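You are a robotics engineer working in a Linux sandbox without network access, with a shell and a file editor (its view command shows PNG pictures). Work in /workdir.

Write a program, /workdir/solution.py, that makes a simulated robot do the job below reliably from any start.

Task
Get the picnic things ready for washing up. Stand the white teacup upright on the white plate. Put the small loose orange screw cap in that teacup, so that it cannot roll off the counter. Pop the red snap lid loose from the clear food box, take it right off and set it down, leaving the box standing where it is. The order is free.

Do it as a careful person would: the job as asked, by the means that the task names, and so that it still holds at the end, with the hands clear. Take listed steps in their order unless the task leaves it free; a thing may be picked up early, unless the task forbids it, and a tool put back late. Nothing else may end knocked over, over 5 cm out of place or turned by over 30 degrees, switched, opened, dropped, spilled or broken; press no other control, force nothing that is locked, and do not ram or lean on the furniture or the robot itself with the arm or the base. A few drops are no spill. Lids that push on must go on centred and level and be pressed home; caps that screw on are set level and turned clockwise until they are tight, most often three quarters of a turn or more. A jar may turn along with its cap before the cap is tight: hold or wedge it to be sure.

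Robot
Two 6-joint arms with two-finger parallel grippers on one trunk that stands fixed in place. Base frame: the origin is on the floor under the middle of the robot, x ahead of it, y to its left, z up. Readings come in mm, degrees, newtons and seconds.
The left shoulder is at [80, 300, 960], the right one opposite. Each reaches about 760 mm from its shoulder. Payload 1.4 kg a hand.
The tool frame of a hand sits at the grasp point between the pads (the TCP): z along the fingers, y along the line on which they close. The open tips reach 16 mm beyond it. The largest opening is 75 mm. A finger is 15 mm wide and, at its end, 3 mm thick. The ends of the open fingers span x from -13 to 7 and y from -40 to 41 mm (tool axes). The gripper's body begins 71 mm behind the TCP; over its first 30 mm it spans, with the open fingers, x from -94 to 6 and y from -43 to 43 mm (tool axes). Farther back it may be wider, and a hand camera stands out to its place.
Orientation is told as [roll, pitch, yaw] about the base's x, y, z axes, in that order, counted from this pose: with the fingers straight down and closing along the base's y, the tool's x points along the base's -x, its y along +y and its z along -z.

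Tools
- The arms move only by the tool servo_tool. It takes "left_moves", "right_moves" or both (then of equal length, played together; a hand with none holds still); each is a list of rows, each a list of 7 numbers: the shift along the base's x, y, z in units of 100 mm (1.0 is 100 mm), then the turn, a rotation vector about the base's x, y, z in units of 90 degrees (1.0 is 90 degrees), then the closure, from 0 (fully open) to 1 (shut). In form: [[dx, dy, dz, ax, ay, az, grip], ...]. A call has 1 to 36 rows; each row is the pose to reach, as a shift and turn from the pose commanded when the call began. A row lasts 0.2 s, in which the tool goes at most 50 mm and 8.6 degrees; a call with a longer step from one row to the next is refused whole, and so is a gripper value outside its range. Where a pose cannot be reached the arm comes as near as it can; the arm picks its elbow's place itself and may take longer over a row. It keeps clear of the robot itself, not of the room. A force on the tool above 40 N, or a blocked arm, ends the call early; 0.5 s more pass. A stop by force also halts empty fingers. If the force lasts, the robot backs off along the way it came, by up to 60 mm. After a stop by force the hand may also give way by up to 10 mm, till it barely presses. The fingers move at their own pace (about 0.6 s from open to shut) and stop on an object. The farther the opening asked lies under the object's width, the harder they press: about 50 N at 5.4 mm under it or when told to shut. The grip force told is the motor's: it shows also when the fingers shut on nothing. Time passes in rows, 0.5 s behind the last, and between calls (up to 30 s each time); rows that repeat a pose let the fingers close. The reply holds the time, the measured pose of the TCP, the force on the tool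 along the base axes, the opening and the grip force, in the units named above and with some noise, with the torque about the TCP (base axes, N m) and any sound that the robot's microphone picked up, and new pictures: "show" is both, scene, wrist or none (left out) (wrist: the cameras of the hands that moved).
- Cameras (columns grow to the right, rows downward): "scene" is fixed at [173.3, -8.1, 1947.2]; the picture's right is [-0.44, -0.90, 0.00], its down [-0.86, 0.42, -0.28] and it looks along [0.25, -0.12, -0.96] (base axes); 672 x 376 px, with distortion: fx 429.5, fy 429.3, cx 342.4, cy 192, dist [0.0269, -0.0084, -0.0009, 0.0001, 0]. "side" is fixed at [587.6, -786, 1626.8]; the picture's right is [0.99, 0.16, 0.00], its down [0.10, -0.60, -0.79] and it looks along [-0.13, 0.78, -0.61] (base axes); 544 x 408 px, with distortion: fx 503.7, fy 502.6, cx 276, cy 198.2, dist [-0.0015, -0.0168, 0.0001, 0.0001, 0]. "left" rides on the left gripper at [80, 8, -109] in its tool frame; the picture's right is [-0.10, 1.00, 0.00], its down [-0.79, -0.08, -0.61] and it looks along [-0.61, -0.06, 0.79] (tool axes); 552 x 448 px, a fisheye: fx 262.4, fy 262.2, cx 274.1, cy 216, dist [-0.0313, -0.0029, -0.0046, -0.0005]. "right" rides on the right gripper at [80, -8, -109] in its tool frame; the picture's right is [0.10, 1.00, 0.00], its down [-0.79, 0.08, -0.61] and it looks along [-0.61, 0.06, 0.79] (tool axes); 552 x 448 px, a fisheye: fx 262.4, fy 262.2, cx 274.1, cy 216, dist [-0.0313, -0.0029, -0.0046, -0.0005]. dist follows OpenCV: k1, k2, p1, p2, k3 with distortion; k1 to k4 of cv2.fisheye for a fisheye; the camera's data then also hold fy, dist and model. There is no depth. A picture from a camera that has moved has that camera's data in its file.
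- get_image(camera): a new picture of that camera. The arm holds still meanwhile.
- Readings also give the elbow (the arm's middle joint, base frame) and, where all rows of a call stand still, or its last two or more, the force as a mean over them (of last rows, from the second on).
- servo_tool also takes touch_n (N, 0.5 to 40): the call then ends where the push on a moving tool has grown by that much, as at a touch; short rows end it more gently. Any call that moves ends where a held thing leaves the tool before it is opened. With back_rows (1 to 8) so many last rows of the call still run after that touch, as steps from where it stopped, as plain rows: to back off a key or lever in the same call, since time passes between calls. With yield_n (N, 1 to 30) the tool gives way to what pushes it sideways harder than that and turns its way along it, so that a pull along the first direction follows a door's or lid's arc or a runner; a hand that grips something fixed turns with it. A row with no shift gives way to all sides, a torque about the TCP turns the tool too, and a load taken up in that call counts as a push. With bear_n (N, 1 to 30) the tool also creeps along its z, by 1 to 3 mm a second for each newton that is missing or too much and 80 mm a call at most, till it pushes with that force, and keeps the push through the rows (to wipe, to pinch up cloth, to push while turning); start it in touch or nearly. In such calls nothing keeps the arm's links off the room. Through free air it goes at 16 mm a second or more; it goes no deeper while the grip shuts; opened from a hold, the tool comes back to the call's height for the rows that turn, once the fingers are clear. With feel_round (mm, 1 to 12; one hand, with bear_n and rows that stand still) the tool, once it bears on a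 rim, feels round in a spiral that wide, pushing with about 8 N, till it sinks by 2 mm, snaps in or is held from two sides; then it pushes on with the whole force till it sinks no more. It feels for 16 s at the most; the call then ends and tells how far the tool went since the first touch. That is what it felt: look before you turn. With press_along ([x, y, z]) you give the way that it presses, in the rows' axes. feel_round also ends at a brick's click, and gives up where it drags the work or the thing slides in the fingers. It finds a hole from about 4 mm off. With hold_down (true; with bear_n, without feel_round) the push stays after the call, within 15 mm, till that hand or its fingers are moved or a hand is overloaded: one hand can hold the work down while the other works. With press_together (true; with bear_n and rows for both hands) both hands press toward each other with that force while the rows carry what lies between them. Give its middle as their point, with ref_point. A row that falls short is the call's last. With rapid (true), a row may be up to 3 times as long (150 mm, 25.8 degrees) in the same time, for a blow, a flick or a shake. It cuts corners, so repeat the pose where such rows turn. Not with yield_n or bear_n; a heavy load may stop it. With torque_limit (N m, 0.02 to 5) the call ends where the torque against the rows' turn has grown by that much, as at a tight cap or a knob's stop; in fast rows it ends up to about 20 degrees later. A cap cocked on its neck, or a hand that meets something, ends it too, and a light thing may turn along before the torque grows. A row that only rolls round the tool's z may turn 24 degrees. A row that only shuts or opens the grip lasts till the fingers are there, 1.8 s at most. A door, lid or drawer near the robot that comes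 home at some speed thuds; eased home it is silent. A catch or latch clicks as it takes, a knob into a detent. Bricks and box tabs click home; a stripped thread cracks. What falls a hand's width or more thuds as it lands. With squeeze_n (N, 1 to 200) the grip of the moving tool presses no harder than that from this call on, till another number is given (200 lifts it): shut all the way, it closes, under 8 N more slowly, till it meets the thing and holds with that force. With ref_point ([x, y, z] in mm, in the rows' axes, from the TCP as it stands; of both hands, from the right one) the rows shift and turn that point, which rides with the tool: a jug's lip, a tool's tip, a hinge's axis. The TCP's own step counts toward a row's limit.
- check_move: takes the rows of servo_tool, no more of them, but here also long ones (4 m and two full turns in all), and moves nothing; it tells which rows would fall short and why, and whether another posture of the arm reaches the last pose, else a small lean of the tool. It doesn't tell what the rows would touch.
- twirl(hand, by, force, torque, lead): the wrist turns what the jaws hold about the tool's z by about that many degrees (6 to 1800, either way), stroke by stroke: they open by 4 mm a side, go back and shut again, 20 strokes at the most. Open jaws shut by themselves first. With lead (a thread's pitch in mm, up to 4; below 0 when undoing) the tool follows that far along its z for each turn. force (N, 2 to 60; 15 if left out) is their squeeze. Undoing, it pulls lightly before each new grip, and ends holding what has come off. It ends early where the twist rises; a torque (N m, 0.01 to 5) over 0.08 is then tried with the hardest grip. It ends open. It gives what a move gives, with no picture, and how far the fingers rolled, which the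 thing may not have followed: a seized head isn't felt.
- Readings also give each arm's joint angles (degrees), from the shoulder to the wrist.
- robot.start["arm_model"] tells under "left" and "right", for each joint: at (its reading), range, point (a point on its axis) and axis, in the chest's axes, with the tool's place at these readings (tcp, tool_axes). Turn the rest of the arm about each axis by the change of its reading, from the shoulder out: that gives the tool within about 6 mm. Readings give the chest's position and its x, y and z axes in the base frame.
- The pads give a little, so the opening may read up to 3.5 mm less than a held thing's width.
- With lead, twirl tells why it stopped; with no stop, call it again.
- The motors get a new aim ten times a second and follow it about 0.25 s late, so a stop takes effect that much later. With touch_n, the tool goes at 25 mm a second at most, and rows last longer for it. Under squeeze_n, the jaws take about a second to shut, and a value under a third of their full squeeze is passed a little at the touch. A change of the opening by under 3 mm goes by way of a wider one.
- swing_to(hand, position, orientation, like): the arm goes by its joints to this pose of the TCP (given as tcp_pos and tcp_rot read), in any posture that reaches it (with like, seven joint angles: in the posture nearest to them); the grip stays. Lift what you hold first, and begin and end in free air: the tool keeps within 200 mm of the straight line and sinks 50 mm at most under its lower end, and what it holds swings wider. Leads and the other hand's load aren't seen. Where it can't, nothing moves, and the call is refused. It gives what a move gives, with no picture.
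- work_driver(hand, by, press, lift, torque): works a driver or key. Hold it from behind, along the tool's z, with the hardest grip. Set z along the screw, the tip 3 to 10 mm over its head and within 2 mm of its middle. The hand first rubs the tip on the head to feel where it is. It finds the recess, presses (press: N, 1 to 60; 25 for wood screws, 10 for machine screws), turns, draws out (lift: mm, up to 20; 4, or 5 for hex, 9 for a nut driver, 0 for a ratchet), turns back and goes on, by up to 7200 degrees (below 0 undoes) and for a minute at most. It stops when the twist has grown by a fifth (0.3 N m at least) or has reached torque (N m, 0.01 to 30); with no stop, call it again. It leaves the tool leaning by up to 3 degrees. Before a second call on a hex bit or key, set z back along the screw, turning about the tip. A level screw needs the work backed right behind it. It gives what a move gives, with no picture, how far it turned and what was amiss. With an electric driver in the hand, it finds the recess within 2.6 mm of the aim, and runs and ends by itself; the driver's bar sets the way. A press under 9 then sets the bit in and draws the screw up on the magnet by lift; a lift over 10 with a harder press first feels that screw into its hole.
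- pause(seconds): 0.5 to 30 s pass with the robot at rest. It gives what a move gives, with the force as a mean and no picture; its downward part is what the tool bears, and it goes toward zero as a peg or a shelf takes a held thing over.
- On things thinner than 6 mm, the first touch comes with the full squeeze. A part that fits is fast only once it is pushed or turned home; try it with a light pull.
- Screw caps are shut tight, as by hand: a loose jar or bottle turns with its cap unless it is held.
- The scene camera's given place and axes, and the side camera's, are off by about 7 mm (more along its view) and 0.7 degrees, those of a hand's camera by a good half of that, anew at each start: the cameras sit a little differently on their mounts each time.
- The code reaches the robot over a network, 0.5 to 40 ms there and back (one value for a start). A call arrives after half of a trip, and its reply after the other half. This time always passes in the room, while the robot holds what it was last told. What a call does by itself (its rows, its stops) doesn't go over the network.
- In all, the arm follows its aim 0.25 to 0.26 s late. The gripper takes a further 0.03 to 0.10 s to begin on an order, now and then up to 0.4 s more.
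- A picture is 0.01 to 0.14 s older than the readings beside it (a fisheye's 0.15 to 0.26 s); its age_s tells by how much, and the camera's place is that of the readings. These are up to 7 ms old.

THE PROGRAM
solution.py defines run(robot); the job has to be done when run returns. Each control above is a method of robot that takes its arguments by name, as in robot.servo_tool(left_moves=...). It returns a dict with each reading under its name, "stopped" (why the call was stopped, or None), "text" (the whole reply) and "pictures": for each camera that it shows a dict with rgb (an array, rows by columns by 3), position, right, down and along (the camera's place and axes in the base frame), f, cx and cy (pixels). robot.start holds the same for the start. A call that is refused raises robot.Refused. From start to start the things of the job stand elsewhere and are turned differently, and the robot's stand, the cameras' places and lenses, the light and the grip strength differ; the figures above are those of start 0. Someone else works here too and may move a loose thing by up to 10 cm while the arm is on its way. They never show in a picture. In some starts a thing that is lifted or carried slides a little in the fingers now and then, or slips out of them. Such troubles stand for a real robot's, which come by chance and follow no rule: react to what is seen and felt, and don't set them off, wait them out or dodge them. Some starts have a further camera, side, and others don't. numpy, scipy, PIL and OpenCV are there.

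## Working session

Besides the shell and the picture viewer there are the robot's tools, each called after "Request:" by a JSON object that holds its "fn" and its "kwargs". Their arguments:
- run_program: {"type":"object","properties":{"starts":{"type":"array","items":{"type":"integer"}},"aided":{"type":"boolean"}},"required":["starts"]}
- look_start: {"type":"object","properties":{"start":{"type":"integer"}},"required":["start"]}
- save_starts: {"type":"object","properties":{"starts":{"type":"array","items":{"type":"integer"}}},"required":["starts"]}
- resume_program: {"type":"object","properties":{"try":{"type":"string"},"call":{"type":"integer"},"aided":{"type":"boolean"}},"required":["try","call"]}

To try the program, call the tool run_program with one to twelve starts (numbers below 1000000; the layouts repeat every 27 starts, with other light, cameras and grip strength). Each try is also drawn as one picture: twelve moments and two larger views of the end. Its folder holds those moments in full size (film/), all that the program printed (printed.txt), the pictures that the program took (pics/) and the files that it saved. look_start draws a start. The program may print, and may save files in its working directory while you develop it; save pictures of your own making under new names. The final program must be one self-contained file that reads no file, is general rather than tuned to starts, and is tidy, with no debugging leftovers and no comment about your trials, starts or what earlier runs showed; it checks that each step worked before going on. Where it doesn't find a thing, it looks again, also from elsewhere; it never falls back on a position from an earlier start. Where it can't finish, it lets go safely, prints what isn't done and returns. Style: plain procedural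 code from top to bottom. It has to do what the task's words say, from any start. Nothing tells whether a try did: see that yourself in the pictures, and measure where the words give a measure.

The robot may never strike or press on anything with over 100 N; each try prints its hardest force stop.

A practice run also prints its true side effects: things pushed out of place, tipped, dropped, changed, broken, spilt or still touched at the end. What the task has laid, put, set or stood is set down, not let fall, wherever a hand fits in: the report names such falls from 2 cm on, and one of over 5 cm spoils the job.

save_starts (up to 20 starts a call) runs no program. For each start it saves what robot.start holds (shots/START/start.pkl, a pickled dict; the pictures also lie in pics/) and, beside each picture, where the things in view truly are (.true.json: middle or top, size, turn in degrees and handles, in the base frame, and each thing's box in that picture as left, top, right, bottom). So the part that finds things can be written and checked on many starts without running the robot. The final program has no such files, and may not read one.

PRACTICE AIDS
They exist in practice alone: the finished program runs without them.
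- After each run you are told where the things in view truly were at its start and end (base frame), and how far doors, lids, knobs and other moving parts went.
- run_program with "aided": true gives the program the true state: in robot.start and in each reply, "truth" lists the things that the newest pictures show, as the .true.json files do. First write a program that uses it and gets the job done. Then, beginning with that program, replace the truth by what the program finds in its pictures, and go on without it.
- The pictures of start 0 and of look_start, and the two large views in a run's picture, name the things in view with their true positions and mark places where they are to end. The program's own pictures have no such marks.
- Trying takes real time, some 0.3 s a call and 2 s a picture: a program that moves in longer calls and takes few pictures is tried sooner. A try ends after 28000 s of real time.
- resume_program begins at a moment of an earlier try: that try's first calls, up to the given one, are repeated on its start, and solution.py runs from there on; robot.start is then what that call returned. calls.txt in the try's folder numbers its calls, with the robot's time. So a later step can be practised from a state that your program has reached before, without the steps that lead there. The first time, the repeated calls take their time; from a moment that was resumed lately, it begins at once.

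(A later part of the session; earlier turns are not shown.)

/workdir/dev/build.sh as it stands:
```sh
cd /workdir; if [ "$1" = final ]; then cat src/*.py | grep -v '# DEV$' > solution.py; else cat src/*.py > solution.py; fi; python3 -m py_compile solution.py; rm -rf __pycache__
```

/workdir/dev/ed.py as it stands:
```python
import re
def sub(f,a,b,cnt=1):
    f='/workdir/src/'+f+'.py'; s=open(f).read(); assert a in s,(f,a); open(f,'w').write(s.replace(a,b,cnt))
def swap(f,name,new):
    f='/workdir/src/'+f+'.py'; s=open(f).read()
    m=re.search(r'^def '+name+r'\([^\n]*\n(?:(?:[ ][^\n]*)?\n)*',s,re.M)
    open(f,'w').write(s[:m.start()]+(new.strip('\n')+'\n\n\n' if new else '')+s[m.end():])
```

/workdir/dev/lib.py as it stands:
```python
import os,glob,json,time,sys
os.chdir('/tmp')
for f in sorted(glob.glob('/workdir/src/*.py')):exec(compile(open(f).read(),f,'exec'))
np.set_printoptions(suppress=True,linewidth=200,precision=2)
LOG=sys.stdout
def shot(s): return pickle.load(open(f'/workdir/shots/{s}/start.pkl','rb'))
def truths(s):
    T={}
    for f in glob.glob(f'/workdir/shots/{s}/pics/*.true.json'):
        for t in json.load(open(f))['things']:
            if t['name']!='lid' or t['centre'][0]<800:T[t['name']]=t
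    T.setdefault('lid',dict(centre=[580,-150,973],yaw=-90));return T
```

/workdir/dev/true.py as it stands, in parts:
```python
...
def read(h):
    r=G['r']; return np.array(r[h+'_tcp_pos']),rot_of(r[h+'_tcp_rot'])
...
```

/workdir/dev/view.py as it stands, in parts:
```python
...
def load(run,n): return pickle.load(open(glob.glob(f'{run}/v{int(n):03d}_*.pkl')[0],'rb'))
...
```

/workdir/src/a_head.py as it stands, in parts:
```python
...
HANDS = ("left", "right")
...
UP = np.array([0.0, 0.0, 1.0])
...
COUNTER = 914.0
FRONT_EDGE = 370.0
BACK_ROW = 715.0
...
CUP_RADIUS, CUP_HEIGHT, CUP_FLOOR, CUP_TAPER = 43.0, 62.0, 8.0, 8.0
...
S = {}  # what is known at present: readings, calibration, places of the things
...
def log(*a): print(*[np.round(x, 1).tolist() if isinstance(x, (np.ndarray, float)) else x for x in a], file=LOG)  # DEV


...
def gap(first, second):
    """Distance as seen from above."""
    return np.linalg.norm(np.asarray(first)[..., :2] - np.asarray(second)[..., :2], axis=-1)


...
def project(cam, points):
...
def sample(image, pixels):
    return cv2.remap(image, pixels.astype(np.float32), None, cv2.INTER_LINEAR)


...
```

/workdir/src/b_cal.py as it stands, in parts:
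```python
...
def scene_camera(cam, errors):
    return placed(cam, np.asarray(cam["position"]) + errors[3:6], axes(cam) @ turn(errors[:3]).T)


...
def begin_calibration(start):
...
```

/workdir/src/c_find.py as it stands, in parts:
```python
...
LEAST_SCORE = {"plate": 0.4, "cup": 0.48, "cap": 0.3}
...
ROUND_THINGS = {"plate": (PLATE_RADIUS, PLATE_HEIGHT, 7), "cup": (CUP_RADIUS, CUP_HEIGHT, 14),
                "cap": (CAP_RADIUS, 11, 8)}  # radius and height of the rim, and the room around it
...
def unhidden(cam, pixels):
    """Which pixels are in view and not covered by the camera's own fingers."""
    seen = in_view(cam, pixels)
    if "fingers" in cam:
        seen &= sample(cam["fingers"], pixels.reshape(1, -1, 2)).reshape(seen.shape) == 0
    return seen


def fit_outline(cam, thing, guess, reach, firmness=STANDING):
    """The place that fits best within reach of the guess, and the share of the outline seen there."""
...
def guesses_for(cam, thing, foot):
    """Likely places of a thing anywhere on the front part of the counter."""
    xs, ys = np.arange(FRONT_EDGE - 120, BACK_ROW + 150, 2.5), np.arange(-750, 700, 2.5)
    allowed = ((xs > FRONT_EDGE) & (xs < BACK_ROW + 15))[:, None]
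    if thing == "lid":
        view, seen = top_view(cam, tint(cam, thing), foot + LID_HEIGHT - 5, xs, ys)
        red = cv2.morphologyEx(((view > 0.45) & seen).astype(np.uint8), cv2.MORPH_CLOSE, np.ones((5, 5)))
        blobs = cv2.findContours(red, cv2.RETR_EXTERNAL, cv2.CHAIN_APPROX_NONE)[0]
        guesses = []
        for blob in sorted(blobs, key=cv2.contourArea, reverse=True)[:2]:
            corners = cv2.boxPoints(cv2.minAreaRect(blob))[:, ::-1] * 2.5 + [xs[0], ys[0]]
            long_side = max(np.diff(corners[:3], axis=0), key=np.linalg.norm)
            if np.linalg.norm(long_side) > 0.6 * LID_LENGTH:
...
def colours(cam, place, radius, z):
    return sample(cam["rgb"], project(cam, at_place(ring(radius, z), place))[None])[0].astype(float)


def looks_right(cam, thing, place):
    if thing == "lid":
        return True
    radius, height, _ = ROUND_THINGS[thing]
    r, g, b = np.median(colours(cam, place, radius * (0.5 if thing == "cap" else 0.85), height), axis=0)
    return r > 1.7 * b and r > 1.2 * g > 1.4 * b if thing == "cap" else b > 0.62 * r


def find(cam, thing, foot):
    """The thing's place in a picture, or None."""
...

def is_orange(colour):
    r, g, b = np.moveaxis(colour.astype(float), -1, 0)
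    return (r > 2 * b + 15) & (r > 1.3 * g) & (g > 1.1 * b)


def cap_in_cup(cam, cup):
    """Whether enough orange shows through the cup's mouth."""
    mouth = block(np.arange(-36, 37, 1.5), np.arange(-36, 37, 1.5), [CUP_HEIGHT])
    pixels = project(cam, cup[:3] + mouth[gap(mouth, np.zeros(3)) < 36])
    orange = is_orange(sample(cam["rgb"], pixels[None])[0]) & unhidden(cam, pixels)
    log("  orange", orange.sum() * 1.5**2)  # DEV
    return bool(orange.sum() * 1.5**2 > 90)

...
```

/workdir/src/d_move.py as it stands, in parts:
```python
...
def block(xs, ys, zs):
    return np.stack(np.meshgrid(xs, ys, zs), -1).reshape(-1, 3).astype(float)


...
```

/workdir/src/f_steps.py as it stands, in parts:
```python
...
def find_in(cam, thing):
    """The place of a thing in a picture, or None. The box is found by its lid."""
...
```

View /workdir/dev/a.png

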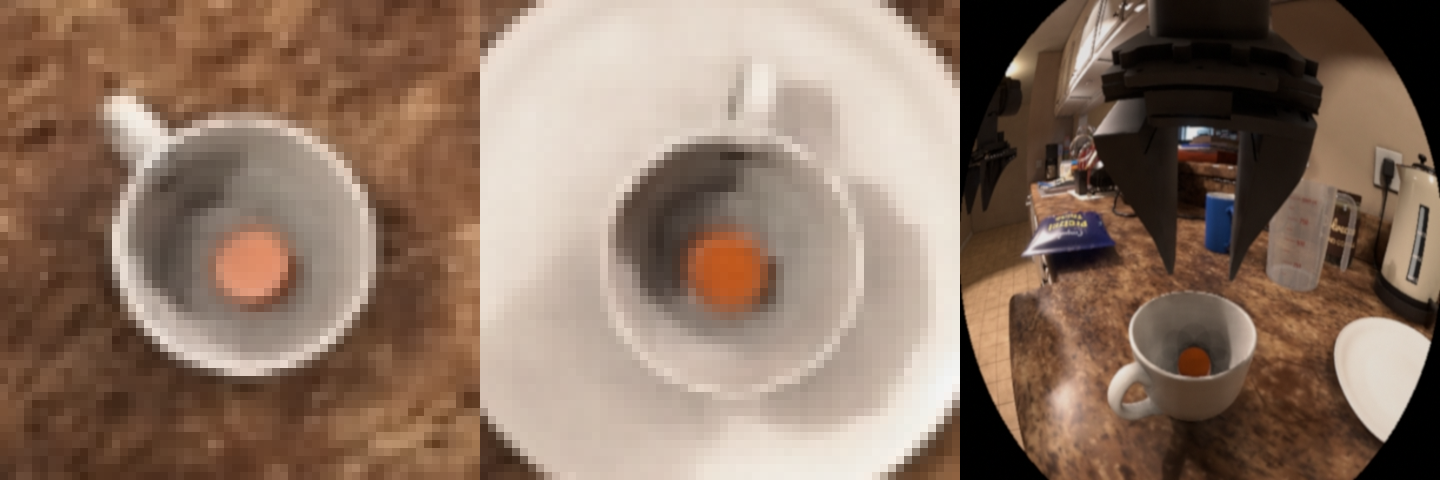

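```bash
cd /workdir && cat > /tmp/o.py <<'E'
exec(open('/workdir/dev/view.py').read().split("if __name__")[0])
def cnt(cam,cup,mode):
    mouth = block(np.arange(-36, 37, 1.5), np.arange(-36, 37, 1.5), [CUP_HEIGHT])
    pixels = project(cam, cup[:3] + mouth[gap(mouth, np.zeros(3)) < 36])
    col=sample(cam["rgb"], pixels[None])[0].astype(float); r,g,b=col.T
    ok=unhidden(cam,pixels)
    if mode==0:o=is_orange(col)
    elif mode==1:o=(r > 1.6 * b + 15) & (r > 1.25 * g) & (g > 1.1 * b)
    else:
        w=np.log((r+10)/(b+10)); o=(w>np.median(w[ok])+0.35)&(r>1.2*g)
    return (o&ok).sum()*2.25
E_,F_=[],[]
for run in sorted(glob.glob('/workdir/runs/04[5-9]_*')+glob.glob('/workdir/runs/05[02]_*')):
    for f in sorted(glob.glob(run+'/v*_scene.pkl')):
        d=pickle.load(open(f,'rb'));T={t['name']:t for t in d['truth'] or [] if t['centre'][0]<850}
        if 'teacup' not in T or 'orange bottle cap' not in T: continue
        if any(abs(d['pose'][h][0][1])<420 for h in HANDS): continue
        c=d['cam'];S['places']=dict(d['places']);S['overview']=c
        LOG=open('/dev/null','w')
        p=find_in(c,'plate')
        if p is not None:S['places']['plate']=p
        cup=find_in(c,'cup')
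        if cup is None:continue
        inside=gap(T['teacup']['centre'],T['orange bottle cap']['centre'])<36
        (F_ if inside else E_).append([cnt(c,cup,m) for m in range(3)]+[os.path.basename(run),os.path.basename(f)])
for m in range(3):
    print(m,'empty max',sorted([e[m] for e in E_])[-5:],'full min',sorted([e[m] for e in F_])[:12],len(E_),len(F_))
E
python3 /tmp/o.py
```

```text
0 empty max [np.float64(0.0), np.float64(0.0), np.float64(0.0), np.float64(0.0), np.float64(0.0)] full min [np.float64(4.5), np.float64(9.0), np.float64(11.25), np.float64(11.25), np.float64(15.75), np.float64(301.5), np.float64(303.75), np.float64(303.75), np.float64(306.0), np.float64(306.0), np.float64(308.25), np.float64(362.25)] 53 123
1 empty max [np.float64(0.0), np.float64(0.0), np.float64(0.0), np.float64(0.0), np.float64(0.0)] full min [np.float64(416.25), np.float64(418.5), np.float64(418.5), np.float64(420.75), np.float64(420.75), np.float64(420.75), np.float64(425.25), np.float64(434.25), np.float64(506.25), np.float64(506.25), np.float64(506.25), np.float64(508.5)] 53 123
2 empty max [np.float64(0.0), np.float64(0.0), np.float64(0.0), np.float64(0.0), np.float64(0.0)] full min [np.float64(436.5), np.float64(450.0), np.float64(470.25), np.float64(474.75), np.float64(477.0), np.float64(477.0), np.float64(477.0), np.float64(477.0), np.float64(481.5), np.float64(481.5), np.float64(481.5), np.float64(483.75)] 53 123
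```

```bash
cd /workdir && cat > dev/pops.py <<'E'
import glob,re,sys
for run in sorted(sum([glob.glob('/workdir/runs/'+p) for p in sys.argv[1:]],[])):
    L=open(run+'/log.txt').read().split('\n');n=0
    for i,l in enumerate(L):
        if l.startswith('  way'):way=l.split()[1:]
        if l.startswith('  check box'):bx=l.split('off')[0][11:]
        if l.startswith('  TIPS'):
            n+=1;tips=l[7:];ops=[];k=i+1
            while k<len(L) and 'POPPED' not in L[k]:
                m=re.search(r'open ([\d.]+)',L[k])
                if m:ops.append(m.group(1)+('P' if 'pop' in L[k] else '')+('S' if 'snap' in L[k] else '')+('X' if 'stopped' in L[k] else ''))
                k+=1
            print(run.split('/')[-1][:3],run.split('start')[-1].rjust(3),n,'FAIL' if k<len(L) and 'True' in L[k] else '    ',way[0],tips.replace('.0,',',').replace('.0]',']'),' '.join(ops))
E
python3 dev/pops.py "04[5-9]*" "05*" | cut -c1-170
```

```text
046  13 1      22.5 [-8.6, -51.2, 22.7] open 66.6 box [578, -148, 944] -91.0 0 66.5 66.5 66.5 66.5 66.4 66.2 66.1P 66.1 63.5
046  16 1      27.5 [-6.4, -51.5, 32.3] open 67.1 box [585, -347, 944] -94.0 0 67.1 67.0 66.7P 66.6 65.9
046  22 1      22.5 [-7.9, -51.7, 25.9] open 69.2 box [579, -252, 944] -90.0 0 69.2 69.2P 69.2 69.0
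046  25 1      22.5 [-8.4, -50.1, 27.1] open 68.7 box [578, -248, 945] -91.0 1 68.6 68.6 68.6 68.6P 68.3 68.3
046   6 1      26.5 [-7.8, -49.5, 24.8] open 67.2 box [582, -295, 944] -94.0 0 67.3 67.2 66.7 66.7 66.3 65.8P 65.2 64.3
046   9 1      22.5 [-4.2, -51.8, 25.3] open 68.9 box [580, -249, 945] -88.0 0 68.9 69.0 69.0 68.2P 68.3 67.3
048  16 1 FAIL 28.5 [-6.2, -50.7, 27.8] open 66.4 box [586, -347, 944] -94.0 0 66.4 66.2 66.3 65.4 65.2 65.0
048  16 2      26.5 [-8.8, -51, 24.3] open 66.5 box [590, -341, 944] -95.0 0 66.5 66.2 66.1 66.1 65.9 65.8 65.9 63.3P 63.3
048   2 1      21.5 [-6.5, -52.5, 26.5] open 68.7 box [580, -150, 944] -90.0 0 68.4 68.4 68.4 68.3 68.0P 67.9
048  22 1      22.5 [-7.3, -50.8, 24.7] open 67.7 box [579, -249, 944] -90.0 0 67.7 67.6 67.3 67.3 67.3P 67.3
048   6 1      27.5 [-5.5, -51.2, 25.4] open 66.6 box [585, -298, 945] -93.0 0 66.5 66.5 66.1 66.3 66.3 66.0 65.2P 64.9
049  35 1 FAIL 34.5 [1, -51.5, 26.8] open 65.5 box [571, -278, 945] -85.0 1 65.4 65.4 65.4 65.1
049  35 2      30.5 [-0.8, -51.7, 25.9] open 67.2 box [574, -276, 944] -86.0 0 66.7 66.6 66.3 66.3 66.0P 65.6 65.5
049  37 1      24.5 [-6.1, -51.3, 24.8] open 68.6 box [579, -249, 944] -90.0 0 68.6 68.6 68.5 68.5 68.5 68.4P 68.6
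049  38 1      21.5 [-7.7, -51.1, 23.3] open 67.3 box [578, -148, 944] -91.0 0 67.4 67.4 67.3 66.6 66.5 66.6P 66.9
049  41 1      22.5 [-6, -50.9, 26.6] open 68.8 box [580, -199, 944] -90.0 0 68.8 68.7P 68.7
049  42 1      22.5 [-5.1, -51.4, 27.9] open 69.0 box [581, -200, 944] -90.0 0 69.0 69.0 68.9P 68.9
049  44 1      22.5 [-5.8, -51.1, 25.5] open 68.4 box [579, -249, 944] -90.0 0 68.4 68.2 68.2 68.2P 68.2
049  45 1      22.5 [-6.8, -51, 26.3] open 68.5 box [580, -250, 944] -90.0 0 68.5 68.5P 68.4 68.3
049  45 2      22.5 [-7, -51.6, 23.4] open 68.5 box [579, -248, 944] -90.0 0 68.9 68.9 68.9 68.8P 68.4
049  46 1      22.5 [-7.2, -51, 24.9] open 67.6 box [578, -249, 944] -90.0 0 67.7 67.6 67.4 67.3P 67.0 66.9
050  35 1      22.5 [-7, -50.9, 25.3] open 67.9 box [579, -248, 945] -90.0 1 67.9 68.0 67.5 67.4 67.4 66.7P 66.7
050  47 1      22.5 [-5.5, -51.2, 26.8] open 69.1 box [580, -200, 944] -90.0 0 69.1 69.0P 69.0 68.7
050  48 1      22.5 [-5.3, -51.4, 27.4] open 68.6 box [581, -200, 944] -89.0 0 68.6 68.5P 68.5 68.5
050  50 1      22.5 [-5.8, -52.5, 26.6] open 67.8 box [580, -250, 944] -90.0 0 67.8 67.6 67.6P 67.2 67.2
050  51 1      22.5 [-7.2, -50.5, 25.6] open 67.7 box [579, -249, 944] -91.0 0 67.7 67.6 66.9P 66.9 66.9 65.9 66.5
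050  53 1      22.5 [-6.7, -52, 26.1] open 67.4 box [579, -150, 945] -90.0 0 67.4 67.4 67.3 67.3 67.3 67.3P 67.0
050  54 1      22.5 [-7.2, -50.6, 27.9] open 68.2 box [580, -249, 945] -90.0 0 68.2 68.1 67.7 67.4
050  59 1      27.5 [-7, -50.6, 26.6] open 67.9 box [581, -298, 944] -93.0 0 67.9 67.8 67.8 67.3P 67.3
051  55 1      22.5 [-7.2, -51.1, 28] open 68.6 box [579, -249, 944] -91.0 0 68.6 68.1P 68.1 68.1
051  56 1      22.5 [-6.4, -51.1, 27.7] open 69.5 box [579, -149, 944] -91.0 0 69.5 69.5 69.9P 69.8
051  57 1      22.5 [-7.9, -51.6, 25.4] open 67.8 box [579, -199, 944] -91.0 0 67.8 67.8 67.9 67.9 67.9 67.5P 67.4
051  58 1      22.5 [-6, -50.8, 25.7] open 70.2 box [579, -249, 944] -91.0 0 70.1 70.0 69.9P 69.9
051  61 1      22.5 [-6.8, -51.2, 25.7] open 68.6 box [580, -250, 944] -90.0 0 68.5 68.5 68.5 68.0P 68.0 67.9
052 103 1      22.5 [-5.8, -51.2, 26.2] open 69.3 box [580, -252, 944] -90.0 0 69.2 68.7 68.6P 68.5 67.9
052 106 1      22.5 [-6, -51.4, 25.2] open 69.8 box [580, -251, 944] -90.0 0 69.8 69.8 69.8P 69.8
052  82 1      22.5 [-7.1, -51.4, 25] open 67.9 box [579, -249, 944] -91.0 0 67.9 67.8 67.4P 67.4
052  83 1      22.5 [-7.1, -51.8, 24.8] open 67.0 box [579, -149, 944] -91.0 0 66.9 66.9 66.9 66.9 66.8 66.8 66.5P 65.8
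052  84 1      22.5 [-5.2, -51.4, 25.5] open 68.5 box [580, -200, 944] -90.0 0 68.5 68.5 68.5P 68.4
052  85 1      22.5 [-6.5, -51.2, 26.3] open 69.0 box [579, -248, 944] -91.0 0 68.9 68.8P 68.2 68.2
052  87 1      26.5 [-5.9, -50.8, 26.6] open 69.9 box [582, -299, 944] -92.0 0 69.9 69.9 69.7P 69.4 69.0
052  88 1      22.5 [-6.4, -50.3, 27.8] open 69.6 box [580, -250, 945] -90.0 0 69.6 69.6 69.3P 69.3
052  90 1      22.5 [-7.9, -50.7, 25.4] open 68.7 box [579, -248, 944] -91.0 0 68.7 68.6 68.6 68.6 68.3P 68.3
052  93 1      22.5 [-6.5, -50.8, 26.6] open 68.3 box [579, -249, 944] -91.0 0 68.2 68.3 67.6 67.4
052  94 1      22.5 [-6.3, -51.8, 27.1] open 68.5 box [580, -149, 944] -90.0 0 68.4 68.6 68.3P 68.2
052  97 1 FAIL 29.5 [-6, -50.4, 30.1] open 67.3 box [587, -346, 945] -95.0 0 67.2 66.8 65.9 65.7 66.6X
052  97 2 FAIL 23.5 [-11, -50.9, 25.4] open 68.0 box [586, -341, 944] -95.0 0 67.9 67.9 68.0 68.0 66.5 65.2 65.0 63.8 67.1X
052  97 3      23.5 [-10, -50.5, 29.5] open 68.9 box [587, -332, 944] -94.0 0 68.4P 68.0 67.3 66.8 66.3
```

```bash
cd /workdir && cp -r src dev/src_bak5 && python3 - <<'E'
exec(open('dev/ed.py').read())
sub('c_find','''def is_orange(colour):
    r, g, b = np.moveaxis(colour.astype(float), -1, 0)
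    return (r > 2 * b + 15) & (r > 1.3 * g) & (g > 1.1 * b)


''','')
swap('c_find','looks_right','''def is_orange(colour):
    r, g, b = np.moveaxis(colour.astype(float), -1, 0)
    return (r > 1.6 * b + 10) & (r > 1.2 * g) & (g > 1.15 * b)


def looks_right(cam, thing, place):
    if thing == "lid":
        return True
    radius, height, _ = ROUND_THINGS[thing]
    colour = np.median(colours(cam, place, radius * (0.5 if thing == "cap" else 0.85), height), axis=0)
    return is_orange(colour) if thing == "cap" else colour[2] > 0.62 * colour[0]
''')
E
grep -n "def is_orange" -A16 src/c_find.py; python3 /tmp/o.py | head -1
cat > /tmp/f.py <<'E'
exec(open('/workdir/dev/lib.py').read())
LOG=open('/dev/null','w');worst={}
for s in range(40):
    st=shot(s);T=truths(s);S.clear();begin_calibration(st);S['places']={};c=S['overview']=scene_camera(st['pictures']['scene'],S['errors'])
    for th,n in (('plate','side plate'),('cup','teacup'),('cap','orange bottle cap'),('box','food box')):
        p=find_in(c,th)
        if n not in T: continue
        e=999 if p is None else gap(p,T[n]['centre'])
        if e>28:print(s,th,p,T[n]['centre'])
E
python3 /tmp/f.py; sh dev/build.sh; python3 dev/slides.py "049*" "050*" "052*" | head -20; cat dev/slides.py
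```

```text
161:def is_orange(colour):
162-    r, g, b = np.moveaxis(colour.astype(float), -1, 0)
163-    return (r > 1.6 * b + 10) & (r > 1.2 * g) & (g > 1.15 * b)
164-
165-
166-def looks_right(cam, thing, place):
167-    if thing == "lid":
168-        return True
169-    radius, height, _ = ROUND_THINGS[thing]
170-    colour = np.median(colours(cam, place, radius * (0.5 if thing == "cap" else 0.85), height), axis=0)
171-    return is_orange(colour) if thing == "cap" else colour[2] > 0.62 * colour[0]
172-
173-
174-def find(cam, thing, foot):
175-    """The thing's place in a picture, or None."""
176-    for guess in guesses_for(cam, thing, foot):
177-        place, share = fit_outline(cam, thing, guess, 6 if thing == "cap" else 12)
0 empty max [np.float64(0.0), np.float64(0.0), np.float64(0.0), np.float64(0.0), np.float64(0.0)] full min [np.float64(429.75), np.float64(432.0), np.float64(434.25), np.float64(434.25), np.float64(436.5), np.float64(436.5), np.float64(438.75), np.float64(445.5), np.float64(510.75), np.float64(513.0), np.float64(528.75), np.float64(558.0)] 53 123
7 cap [366.01 293.02 914.     0.  ] [458.0, -195.0, 922.0]
17 cap None [496.0, -9.0, 922.0]
33 cap None [497.0, -252.0, 922.0]
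049_start35 lid13 -18/0 lid42 +24/0 lid48 -17/0 lid49 +18/0 lid63 -6/10 lid64 -5/24
049_start37 lid13 -17/0 lid14 +18/0 lid24 -6/9 lid25 -6/23 lid26 -6/20
049_start38 lid15 -13/0 lid16 +15/0 lid26 -5/10 lid27 -5/24 lid28 -5/20
049_start41 cap04 -4/22 cap05 -7/22 lid10 -14/0 lid11 +17/0 lid21 -6/5 lid22 -6/19 lid23 -5/17
049_start42 lid12 -16/0 lid13 +18/0 lid23 -6/8 lid24 -6/22 lid25 -6/18
049_start44 lid10 -16/0 lid11 +16/0 lid21 -6/6 lid22 -7/21 lid23 -7/17
049_start45 cap04 +8/1 lid10 -16/0 lid11 +18/0 lid25 -7/6 lid26 -6/20 lid27 -6/17
049_start46 lid12 -15/0 lid13 +17/0 lid23 -5/5 lid24 -5/19 lid25 -5/17
050_start35 cup20 -2/8
052_start106 cap15 -4/15 cap17 -5/15
052_start82 cup17 -5/14 cup19 -4/17
052_start93 cup17 -0/8 cup19 -1/8
exec(open('/workdir/dev/view.py').read().split("if __name__")[0])
N={'teacup':'cup','orange bottle cap':'cap','lid':'lid'}
for pat in sys.argv[1:]:
  for run in sorted(glob.glob('/workdir/runs/'+pat)):
    out=[]
    for f in sorted(glob.glob(run+'/v*.pkl')):
        d=pickle.load(open(f,'rb'))
        if not d['load'] or not d['truth'] or 'fingers' not in d['cam']: continue
        for h,L in d['load'].items():
            P,R=d['pose'][h]; W=L@R.T+P; th='cap' if len(L)==24 else 'cup' if len(L)==72 else 'lid'
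            for t in d['truth']:
                if N.get(t['name'])==th and t['centre'][0]<800:
                    dz=t['centre'][2]-(W[:,2].max()+W[:,2].min())/2-4*(th=='lid')
                    if abs(dz)>3.5 or th=='cup' and t['tilt']>6: out.append(f"{th}{f.split('/v')[-1][1:3]} {dz:+.0f}/{t['tilt']:.0f}")
    if out: print(run.split('/')[-1],*out)
```

```bash
cd /workdir && cat > /tmp/f.py <<'E'
exec(open('/workdir/dev/lib.py').read())
ims=[]
for s in (7,17,33):
    st=shot(s);T=truths(s);S.clear();begin_calibration(st);S['places']={};c=S['overview']=scene_camera(st['pictures']['scene'],S['errors'])
    p=find_in(c,'cap')
    if p is not None: print(np.median(colours(c,p,6.7,11),0))
    im=c['rgb'][:,:,::-1].copy()
    cv2.circle(im,tuple(project(c,np.array(T['orange bottle cap']['centre'])).astype(int)),12,(0,255,0),1)
    if p is not None: cv2.circle(im,tuple(project(c,p[:3]).astype(int)),12,(255,0,255),1)
    ims.append(im)
cv2.imwrite('/workdir/dev/a.png',np.vstack([np.hstack(ims[:2]),np.hstack([ims[2],ims[2]*0])]))
E
python3 /tmp/f.py | grep -v look
```

```text
    guess cap 372.5 295.0 33
    try cap [366.0, 293.0, 914.0, 0.0] 60 True
[151.  114.5  87. ]
    guess cap 475.0 685.0 36
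    guess cap 375.0 460.0 33
    guess cap 402.5 347.5 32
    try cap [472.1, 684.6, 914.0, 0.0] 47 False
    try cap [375.7, 466.2, 914.0, 0.0] 31 False
    try cap [406.3, 345.1, 914.0, 0.0] 53 True
```

View /workdir/dev/a.png

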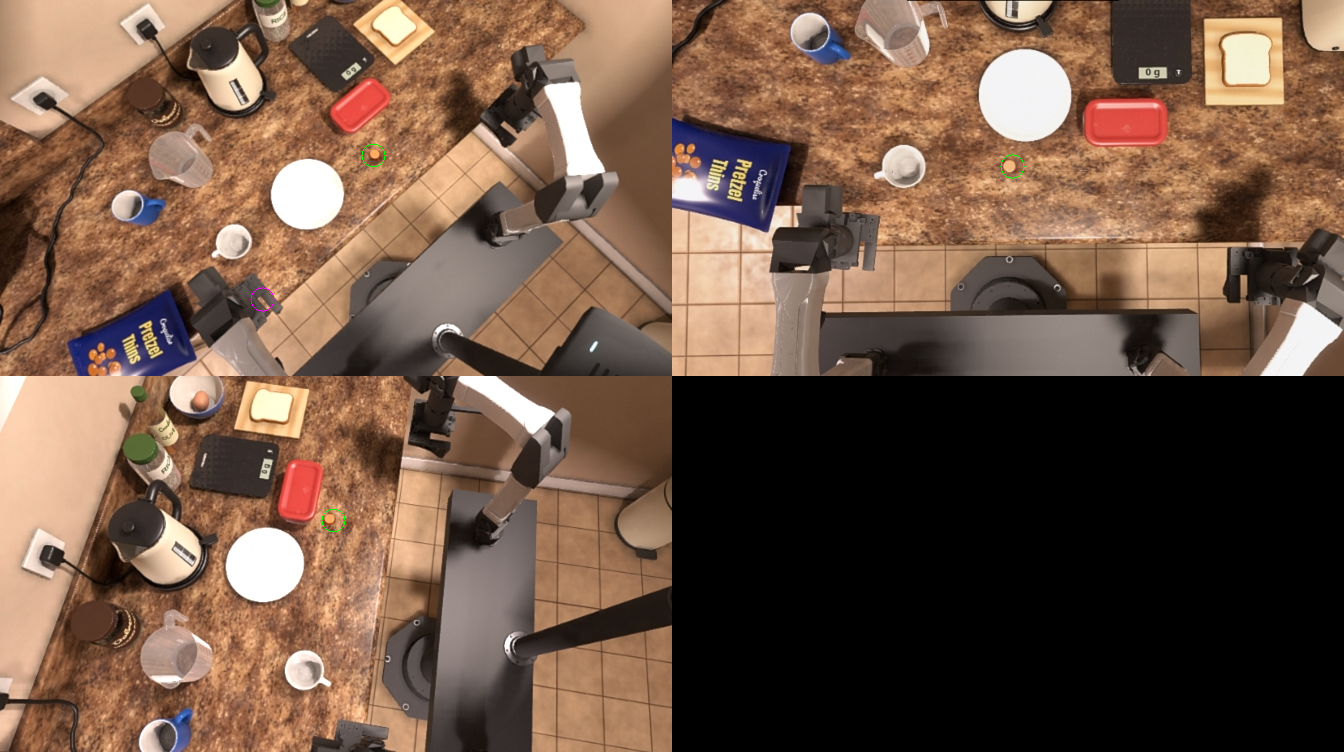

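```bash
cd /workdir && cat > /tmp/f.py <<'E'
exec(open('/workdir/dev/lib.py').read())
LOG=open('/dev/null','w')
D=[]
for s in range(40):
    st=shot(s);T=truths(s);S.clear();begin_calibration(st);c=scene_camera(st['pictures']['scene'],S['errors'])
    if 'orange bottle cap' in T:D.append((f's{s}',c,np.array(T['orange bottle cap']['centre'])))
for run in sorted(glob.glob('/workdir/runs/0*')):
    f=run+'/v001_scene.pkl'
    if not os.path.exists(f):continue
    d=pickle.load(open(f,'rb'));T={t['name']:t for t in d.get('truth') or []}
    n='r'+run.split('start')[-1]
    if 'orange bottle cap' in T and n not in [x[0] for x in D] and int(n[1:])>39:D.append((n,d['cam'],np.array(T['orange bottle cap']['centre'])))
pickle.dump(D,open('/workdir/dev/caps.pkl','wb'))
LEAST_SCORE['cap']=0.12
ims=[]
import io
for n,c,t in D:
    LOG=io.StringIO();g=guesses_for(c,'cap',COUNTER);sc=[int(l.split()[-1]) for l in LOG.getvalue().strip().split('\n') if l]
    k=[i for i,x in enumerate(g) if gap(x,t)<22]
    o=[sc[i] for i in range(len(g)) if i not in k]
    col=None
    if k:
        p,sh=fit_outline(c,'cap',g[k[0]],6);col=np.median(colours(c,p,6.7,11),0)
    if not k or sc[k[0]]<55:
        print(n,k and (sc[k[0]],round(sh*100),col),'others',o[:3])
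        u,v=project(c,t).astype(int);ims.append(cv2.resize(c['rgb'][v-16:v+16,u-16:u+16,::-1],None,fx=5,fy=5,interpolation=0))
print(len(D))
while len(ims)%8:ims.append(ims[0]*0)
cv2.imwrite('/workdir/dev/a.png',np.vstack([np.hstack(ims[i:i+8]) for i in range(0,len(ims),8)]))
E
python3 /tmp/f.py
```

```text
s0 (53, 100, array([255. , 154. ,  71.5])) others [46, 29, 25]
s3 (53, 100, array([246.5, 130. ,  66. ])) others [16, 12]
s4 (52, 100, array([255., 175.,  99.])) others [22, 20, 18]
s6 (52, 89, array([254. , 153.5,  85. ])) others [23, 13]
s7 (27, 42, array([255. , 173. ,  98.5])) others [33, 27, 21]
s17 [] others [36, 33, 32]
s18 (50, 100, array([228. , 157. , 117.5])) others [18, 14]
s19 (52, 86, array([254., 153.,  83.])) others [15, 12]
s29 (52, 100, array([225., 140.,  72.])) others []
s31 (43, 78, array([255., 169.,  92.])) others [19, 15, 14]
s33 (24, 44, array([255., 174., 103.])) others [24, 14]
s35 (46, 99, array([254., 160.,  96.])) others [16, 12]
s37 (44, 97, array([255., 177.,  98.])) others [59, 24, 22]
s39 (46, 100, array([255., 167.,  88.])) others [60, 25, 21]
r41 (47, 100, array([255., 164., 100.])) others []
r42 (16, 0, array([255. , 201. , 141.5])) others [32]
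r45 (51, 96, array([255. , 157. ,  81.5])) others [49, 43, 13]
r46 (44, 100, array([246., 169., 108.])) others [14, 13]
r47 (40, 100, array([255., 163.,  81.])) others [30, 17, 14]
r48 (51, 100, array([255., 158.,  86.])) others []
r50 (52, 92, array([250., 149.,  76.])) others [17, 16, 13]
r51 (44, 81, array([255., 169., 108.])) others []
r54 (39, 57, array([151.,  95.,  53.])) others []
r55 (49, 86, array([251., 152.,  84.])) others [21]
r57 (40, 89, array([255., 163.,  94.])) others [12]
r58 (24, 44, array([255., 213., 158.])) others [13]
r61 (43, 100, array([249., 163., 117.])) others [13, 12, 12]
r103 (33, 62, array([231. , 159. ,  94.5])) others [15, 12]
r83 (38, 100, array([255. , 178.5, 104. ])) others [13, 12]
r93 (41, 86, array([229., 144.,  87.])) others [13]
r94 (19, 0, array([255. , 196. , 137.5])) others [15, 14]
69
```

View /workdir/dev/a.png

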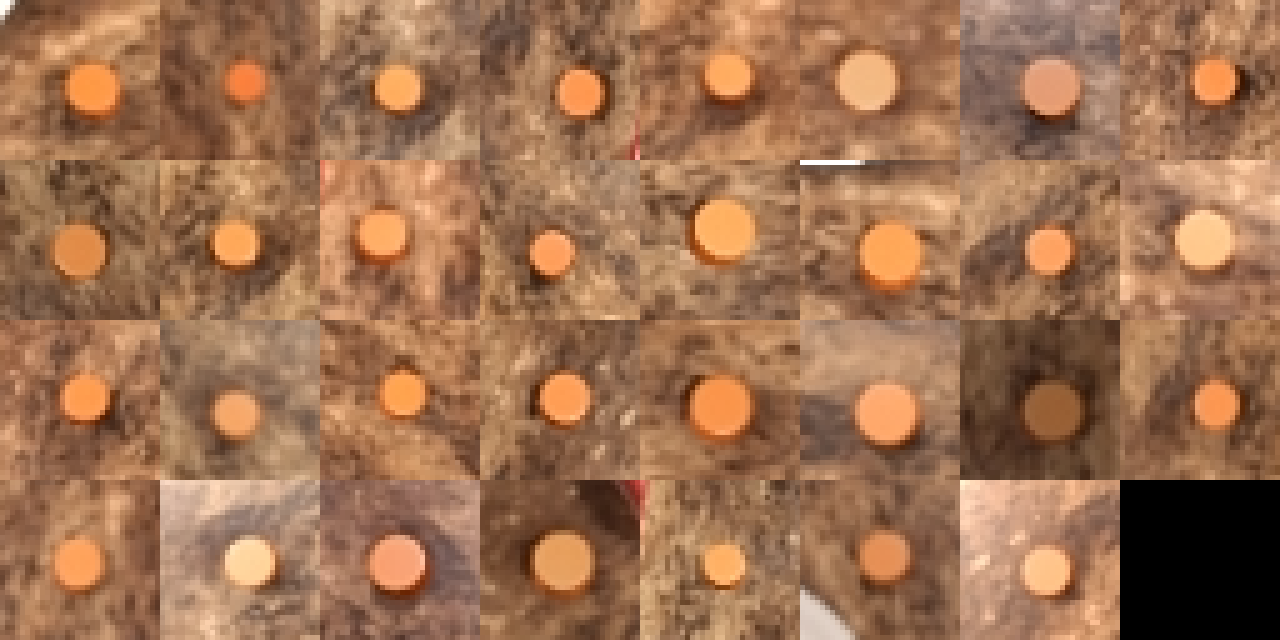

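```bash
cd /workdir && cat > /tmp/f.py <<'E'
exec(open('/workdir/dev/lib.py').read())
import io
D=pickle.load(open('/workdir/dev/caps.pkl','rb'))
LEAST_SCORE['cap']=0.1
def mk(a,b,cc):
    def tint(cam,thing):
        red, green, blue = cv2.split(cv2.GaussianBlur(cam["rgb"].astype(np.float32), (0, 0), 0.6))
        r, g, bl = np.log(red + 12), np.log(green + 12), np.log(blue + 12)
        strength = np.maximum(np.minimum(red - blue, 2.5 * (green - blue) + 20), 0)
        return a*np.minimum(r - bl, 2.2 * (g - bl) + 0.2) + b*np.log(strength + 15)+cc*r
    return tint
for w in ((.5,.5,0),(.25,.5,.25),(0,1,0),(0,.7,.3),(.2,.4,.6),(0,.5,.5),(.4,.3,.6)):
    tint=mk(*w);TS,FS,marg,bad=[],[],[],[]
    for n,c,t in D:
        LOG=io.StringIO();g=guesses_for(c,'cap',COUNTER);sc=[int(l.split()[-1]) for l in LOG.getvalue().strip().split('\n') if l]
        ts=0;fs=0
        for x,s in zip(g,sc):
            p,sh=fit_outline(c,'cap',x,6);ok=sh>.55 and looks_right(c,'cap',p)
            if gap(x,t)<22: ts=max(ts,s*ok)
            elif ok and not (n[0]=='s' and x[0]<440 and x[1]>180):
                fs=max(fs,s)
                if s>28:bad.append((n,x[:2].tolist(),s))
        TS.append(ts);FS.append(fs)
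    print(w,'true',sorted(TS)[:10],'false',sorted(FS)[-7:],bad[:6])
E
python3 /tmp/f.py | sed 's/np.int64(\([0-9]*\))/\1/g'
```

```text
(0.5, 0.5, 0) true [0, 0, 0, 0, 0, 0, 33, 38, 39, 40] false [0, 0, 0, 0, 25, 43, 50] [('s28', [485.0, 680.0], 50), ('r45', [477.5, 620.0], 43)]
(0.25, 0.5, 0.25) true [0, 0, 0, 0, 0, 35, 41, 42, 42, 44] false [0, 0, 15, 36, 39, 41, 44] [('s0', [375.0, -602.5], 36), ('s10', [460.0, 430.0], 39), ('s28', [485.0, 680.0], 44), ('r45', [477.5, 620.0], 41)]
(0, 1, 0) true [0, 0, 0, 33, 34, 44, 52, 52, 52, 54] false [0, 38, 44, 47, 56, 64, 71] [('s0', [375.0, -602.5], 44), ('s7', [487.5, 422.5], 38), ('s10', [460.0, 430.0], 47), ('s17', [470.0, 682.5], 56), ('s28', [485.0, 680.0], 71), ('r45', [477.5, 620.0], 64)]
(0, 0.7, 0.3) true [0, 0, 30, 30, 34, 42, 46, 47, 48, 51] false [19, 38, 39, 45, 50, 51, 52] [('s0', [375.0, -602.5], 45), ('s7', [490.0, 422.5], 38), ('s10', [460.0, 430.0], 51), ('s17', [470.0, 682.5], 39), ('s28', [480.0, 677.5], 52), ('r45', [477.5, 620.0], 50)]
(0.2, 0.4, 0.6) true [0, 30, 31, 33, 35, 42, 46, 48, 48, 50] false [0, 21, 38, 39, 40, 48, 53] [('s0', [375.0, -602.5], 48), ('s7', [487.5, 425.0], 39), ('s10', [460.0, 430.0], 53), ('s28', [480.0, 677.5], 40), ('r45', [477.5, 620.0], 38)]
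(0, 0.5, 0.5) true [0, 28, 30, 33, 34, 40, 42, 44, 45, 46] false [0, 20, 37, 40, 42, 46, 50] [('s0', [375.0, -602.5], 46), ('s7', [487.5, 425.0], 37), ('s10', [460.0, 430.0], 50), ('s28', [480.0, 677.5], 42), ('r45', [477.5, 620.0], 40)]
(0.4, 0.3, 0.6) true [0, 0, 0, 28, 32, 41, 47, 47, 49, 50] false [0, 19, 23, 35, 37, 45, 50] [('s0', [375.0, -602.5], 45), ('s7', [490.0, 422.5], 37), ('s10', [460.0, 430.0], 50), ('r45', [477.5, 620.0], 35)]
```

```bash
cd /workdir && cat > /tmp/f.py <<'E'
exec(open('/workdir/dev/lib.py').read())
LOG=open('/dev/null','w')
for n in ('side plate','teacup','orange bottle cap'):
    P=np.array([truths(s)[n]['centre'] for s in range(27) if n in truths(s)]);print(n,P.min(0),P.max(0))
old=tint
def mk(a,b,cc):
    def t(cam,thing):
        red, green, blue = cv2.split(cv2.GaussianBlur(cam["rgb"].astype(np.float32), (0, 0), 0.6))
        r, g, bl = np.log(red + 12), np.log(green + 12), np.log(blue + 12)
        strength = np.maximum(np.minimum(red - blue, 2.5 * (green - blue) + 20), 0)
        return a*np.minimum(r - bl, 2.2 * (g - bl) + 0.2) + b*np.log(strength + 15)+cc*r
    return t
R=[]
for run in sorted(glob.glob('/workdir/runs/04[89]_*')+glob.glob('/workdir/runs/05[02]_*')):
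    for f in sorted(glob.glob(run+'/v0[01]*.pkl')):
        d=pickle.load(open(f,'rb'))
        if 'fingers' not in d['cam'] or d['load'] or 'cap' not in d['places']:continue
        p=d['places']['cap']
        if min(np.linalg.norm(d['pose'][h][0]-p[:3]) for h in HANDS)>110:continue
        tint=old;a,sa=fit_outline(d['cam'],'cap',p,10)
        if sa<.35:continue
        tint=mk(.2,.4,.6);b,sb=fit_outline(d['cam'],'cap',p,10)
        R.append([*(b-a)[:2],sa,sb])
R=np.array(R);print(len(R),R.mean(0),R.std(0),R.min(0),R.max(0))
E
python3 /tmp/f.py
```

```text
side plate [ 497. -110.  924.] [648. 109. 924.]
teacup [444.  68. 945.] [607. 342. 945.]
orange bottle cap [ 442. -342.  922.] [573.   2. 922.]
86 [ 0.02 -0.14  0.98  0.85] [0.34 0.29 0.06 0.19] [-1.56 -0.78  0.67  0.32] [0.76 0.38 1.02 1.  ]
```

```bash
cd /workdir && python3 - <<'E'
exec(open('dev/ed.py').read())
sub('c_find','''        strength = np.maximum(np.minimum(red - blue, 2.5 * (green - blue) + 20), 0)
        return (np.minimum(r - b, 2.2 * (g - b) + 0.2) + np.log(strength + 15)) / 2
''','''        hue = np.minimum(r - b, 2.2 * (g - b) + 0.2)
        strength = np.log(np.maximum(np.minimum(red - blue, 2.5 * (green - blue) + 20), 0) + 15)
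        # From above, glare may leave the cap's top pale, but brighter than the counter.
        return (hue + strength) / 2 if "fingers" in cam else 0.2 * hue + 0.45 * strength + 0.6 * r
''')
sub('c_find','''np.arange(-750, 700, 2.5)
    allowed = ((xs > FRONT_EDGE) & (xs < BACK_ROW + 15))[:, None]
''','''np.arange(-700, 700, 2.5)
    allowed = ((xs > FRONT_EDGE) & (xs < BACK_ROW + 15))[:, None] & (abs(ys) < 560)
''')
E
cat > /tmp/f.py <<'E'
exec(open('/workdir/dev/lib.py').read())
import io
D=pickle.load(open('/workdir/dev/caps.pkl','rb'))
TS=[];bad=[]
for n,c,t in D:
    LOG=io.StringIO();g=guesses_for(c,'cap',COUNTER);sc=[int(l.split()[-1]) for l in LOG.getvalue().strip().split('\n') if l]
    ts=0
    for x,s in zip(g,sc):
        p,sh=fit_outline(c,'cap',x,6);ok=sh>.55 and looks_right(c,'cap',p)
        if gap(x,t)<22: ts=max(ts,int(s*ok))
        elif ok: bad.append((n,x[:2].tolist(),s,round(sh*100)))
    TS.append((ts,n))
print(sorted(TS)[:8],bad)
# false caps in any scene picture of recent runs
LOG=open('/dev/null','w');n=0;out=[]
for run in sorted(glob.glob('/workdir/runs/04[89]_*')+glob.glob('/workdir/runs/05[02]_*')):
    for f in sorted(glob.glob(run+'/v*_scene.pkl')):
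        d=pickle.load(open(f,'rb'));T={t['name']:t for t in d['truth'] or []};n+=1
        p=find(d['cam'],'cap',COUNTER)
        parked=all(abs(d['pose'][h][0][1])>420 and d['pose'][h][0][0]<300 for h in HANDS)
        if p is not None and ('orange bottle cap' not in T or gap(p,T['orange bottle cap']['centre'])>60):out.append((f[14:],parked,p[:2].round().tolist()))
print(n,len(out));[print(o) for o in out[:25]]
E
python3 /tmp/f.py
```

```text
[(0, 'r58'), (32, 'r42'), (32, 's33'), (34, 's17'), (36, 'r94'), (45, 's7'), (49, 'r57'), (50, 'r83')] [('s0', [377.5, -537.5], 34, 56), ('s7', [490.0, 422.5], 41, 65), ('s10', [460.0, 430.0], 55, 74), ('s31', [422.5, 440.0], 46, 75), ('s36', [405.0, 330.0], 37, 57)]
364 13
('050_start35/v008_scene.pkl', False, [544.0, 335.0])
('050_start47/v003_scene.pkl', False, [424.0, 35.0])
('050_start51/v009_scene.pkl', False, [535.0, 409.0])
('050_start54/v003_scene.pkl', False, [476.0, 53.0])
('050_start54/v005_scene.pkl', False, [475.0, 50.0])
('052_start106/v016_scene.pkl', False, [603.0, 501.0])
('052_start106/v018_scene.pkl', False, [594.0, 485.0])
('052_start106/v022_scene.pkl', False, [539.0, 404.0])
('052_start85/v007_scene.pkl', False, [512.0, 298.0])
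('052_start85/v009_scene.pkl', False, [513.0, 312.0])
('052_start87/v003_scene.pkl', False, [562.0, -403.0])
('052_start93/v003_scene.pkl', False, [511.0, -151.0])
('052_start93/v005_scene.pkl', False, [444.0, -49.0])
```

```bash
cd /workdir && cat > /tmp/f.py <<'E'
exec(open('/workdir/dev/lib.py').read())
new=tint
def old(cam,thing): return new({**cam,'fingers':0},thing)
LOG=open('/dev/null','w');ims=[]
for name,tint in (('old',old),('new',new)):
  n=0;out=[]
  for run in sorted(glob.glob('/workdir/runs/04[89]_*')+glob.glob('/workdir/runs/05[02]_*')):
    for f in sorted(glob.glob(run+'/v*_scene.pkl')):
        d=pickle.load(open(f,'rb'));T={t['name']:t for t in d['truth'] or []};n+=1
        p=find(d['cam'],'cap',COUNTER)
        if p is not None and ('orange bottle cap' not in T or gap(p,T['orange bottle cap']['centre'])>60):
            out.append(f);c=d['cam'];u,v=project(c,p[:3]+8*UP).astype(int)
            im=cv2.resize(np.pad(c['rgb'],((30,30),(30,30),(0,0)))[v:v+60,u:u+60,::-1],None,fx=2.6,fy=2.6,interpolation=2)
            cv2.putText(im,name+str(np.median(colours(c,p,6.7,11),0).astype(int)),(2,12),0,.4,(0,255,255));ims.append(im)
  print(name,n,len(out))
while len(ims)%8:ims.append(ims[0]*0)
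cv2.imwrite('/workdir/dev/a.png',np.vstack([np.hstack(ims[i:i+8]) for i in range(0,len(ims),8)]))
E
python3 /tmp/f.py
```

```text
old 364 13
new 364 13
```

View /workdir/dev/a.png

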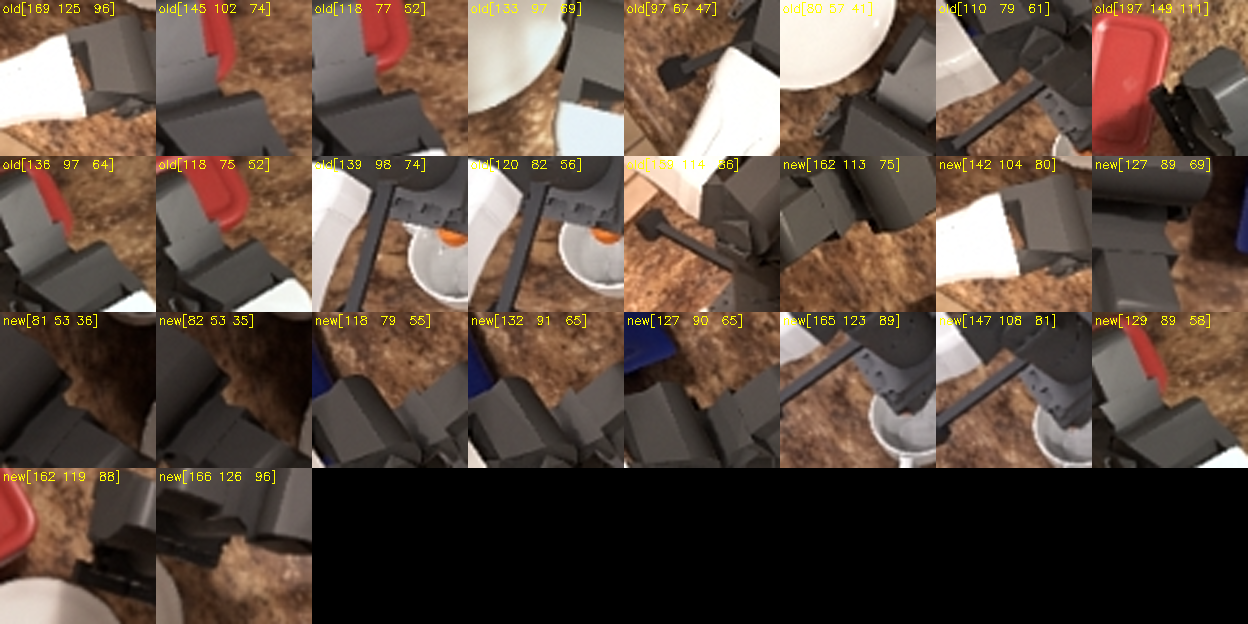

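```bash
cd /workdir && python3 - <<'E'
exec(open('dev/ed.py').read())
sub('c_find','''    return (r > 1.6 * b + 10) & (r > 1.2 * g) & (g > 1.15 * b)''','''    return (r > np.minimum(b + 88, 2.6 * b + 10)) & (r > 1.15 * g) & (g > 1.15 * b)''')
E
python3 /tmp/o.py | head -1 | sed 's/np.float64//g'
cat > /tmp/f.py <<'E'
exec(open('/workdir/dev/lib.py').read())
LOG=open('/dev/null','w')
D=pickle.load(open('/workdir/dev/caps.pkl','rb'))
print([(n,p) for n,c,t in D for p in [find(c,'cap',COUNTER)] if p is None or gap(p,t)>22])
n=0;out=[];H=[0,0];hc=[]
for run in sorted(glob.glob('/workdir/runs/04[89]_*')+glob.glob('/workdir/runs/05[02]_*')):
    for f in sorted(glob.glob(run+'/v*.pkl')):
        d=pickle.load(open(f,'rb'));T={t['name']:t for t in d['truth'] or []}
        if 'scene' in f:
            n+=1;p=find(d['cam'],'cap',COUNTER)
            if p is not None and ('orange bottle cap' not in T or gap(p,T['orange bottle cap']['centre'])>60):out.append((f[14:],p[:2].round().tolist()))
        elif 'cap' in d['places'] and not d['load'] and min(np.linalg.norm(d['pose'][h][0]-d['places']['cap'][:3]) for h in HANDS)<110:
            p=find(d['cam'],'cap',COUNTER);ok=p is not None and gap(p,T['orange bottle cap']['centre'])<20 if 'orange bottle cap' in T else True
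            H[int(ok)]+=1
            if not ok:hc.append((f[14:],p))
print(n,out,H,hc)
E
python3 /tmp/f.py; grep -h "orange" runs/05[02]*/log.txt | awk '{print int($2)}' | sort -n | uniq -c | head -12
```

```text
0 empty max [(0.0), (0.0), (0.0), (0.0), (0.0)] full min [(159.75), (159.75), (162.0), (166.5), (166.5), (166.5), (353.25), (353.25), (353.25), (353.25), (355.5), (364.5)] 53 123
[]
364 [] [8, 94] [('049_start35/v003_left.pkl', array([ 438.07, -134.92,  914.  ,    0.  ])), ('049_start35/v018_left.pkl', None), ('049_start35/v024_left.pkl', None), ('049_start35/v031_left.pkl', None), ('049_start35/v037_left.pkl', None), ('049_start35/v047_right.pkl', None), ('050_start53/v004_left.pkl', None), ('052_start97/v018_right.pkl', None)]
     20 0
      1 4
      1 6
      2 9
      4 11
      2 15
      1 114
      2 144
      1 155
      1 162
      1 173
      1 189
```

```bash
cd /workdir && cat >> /tmp/o.py <<'E'
print([e for e in F_ if e[0]<300])
e=[e for e in F_ if e[0]<300][0];d=pickle.load(open(f'/workdir/runs/{e[3]}/{e[4]}','rb'));T={t['name']:t for t in d['truth']};c=d['cam']
S['places']=dict(d['places']);S['overview']=c;p=find(c,'cap',COUNTER+17);print(p)
if p is not None:print(colours(c,p,6,14)[::6])
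# hand pictures after release
o=[]
for run in sorted(glob.glob('/workdir/runs/04[89]_*')+glob.glob('/workdir/runs/05[02]_*')):
    L=open(run+'/log.txt').read().split('\n')
    for i,l in enumerate(L):
        if 'TRUE released' in l:
            n=int(L[i-2].split()[1]);d=load(run,n);o.append((cnt(d['cam'],d['places']['cup'],0),float(L[i-1].split()[1]),run[-8:]))
print(sorted(o)[:8])
E
python3 /tmp/o.py | tail -n +4 | sed 's/np.float64//g'
```

```text
[[(159.75), (420.75), (477.0), '046_start25', 'v016_scene.pkl'], [(162.0), (418.5), (483.75), '046_start25', 'v028_scene.pkl'], [(166.5), (418.5), (483.75), '046_start25', 'v032_scene.pkl'], [(166.5), (420.75), (481.5), '046_start25', 'v036_scene.pkl'], [(159.75), (416.25), (477.0), '046_start25', 'v040_scene.pkl'], [(166.5), (420.75), (481.5), '046_start25', 'v044_scene.pkl']]
None
[((9.0), 6.8, '_start51'), ((31.5), 27.0, '_start38'), ((117.0), 114.8, '_start50'), ((141.75), 144.0, '_start85'), ((144.0), 141.8, '_start45'), ((146.25), 144.0, 'start106'), ((155.25), 155.2, '_start48'), ((162.0), 173.2, '_start84')]
```

```bash
cd /workdir && sh dev/build.sh
```

```text
(no output)
```

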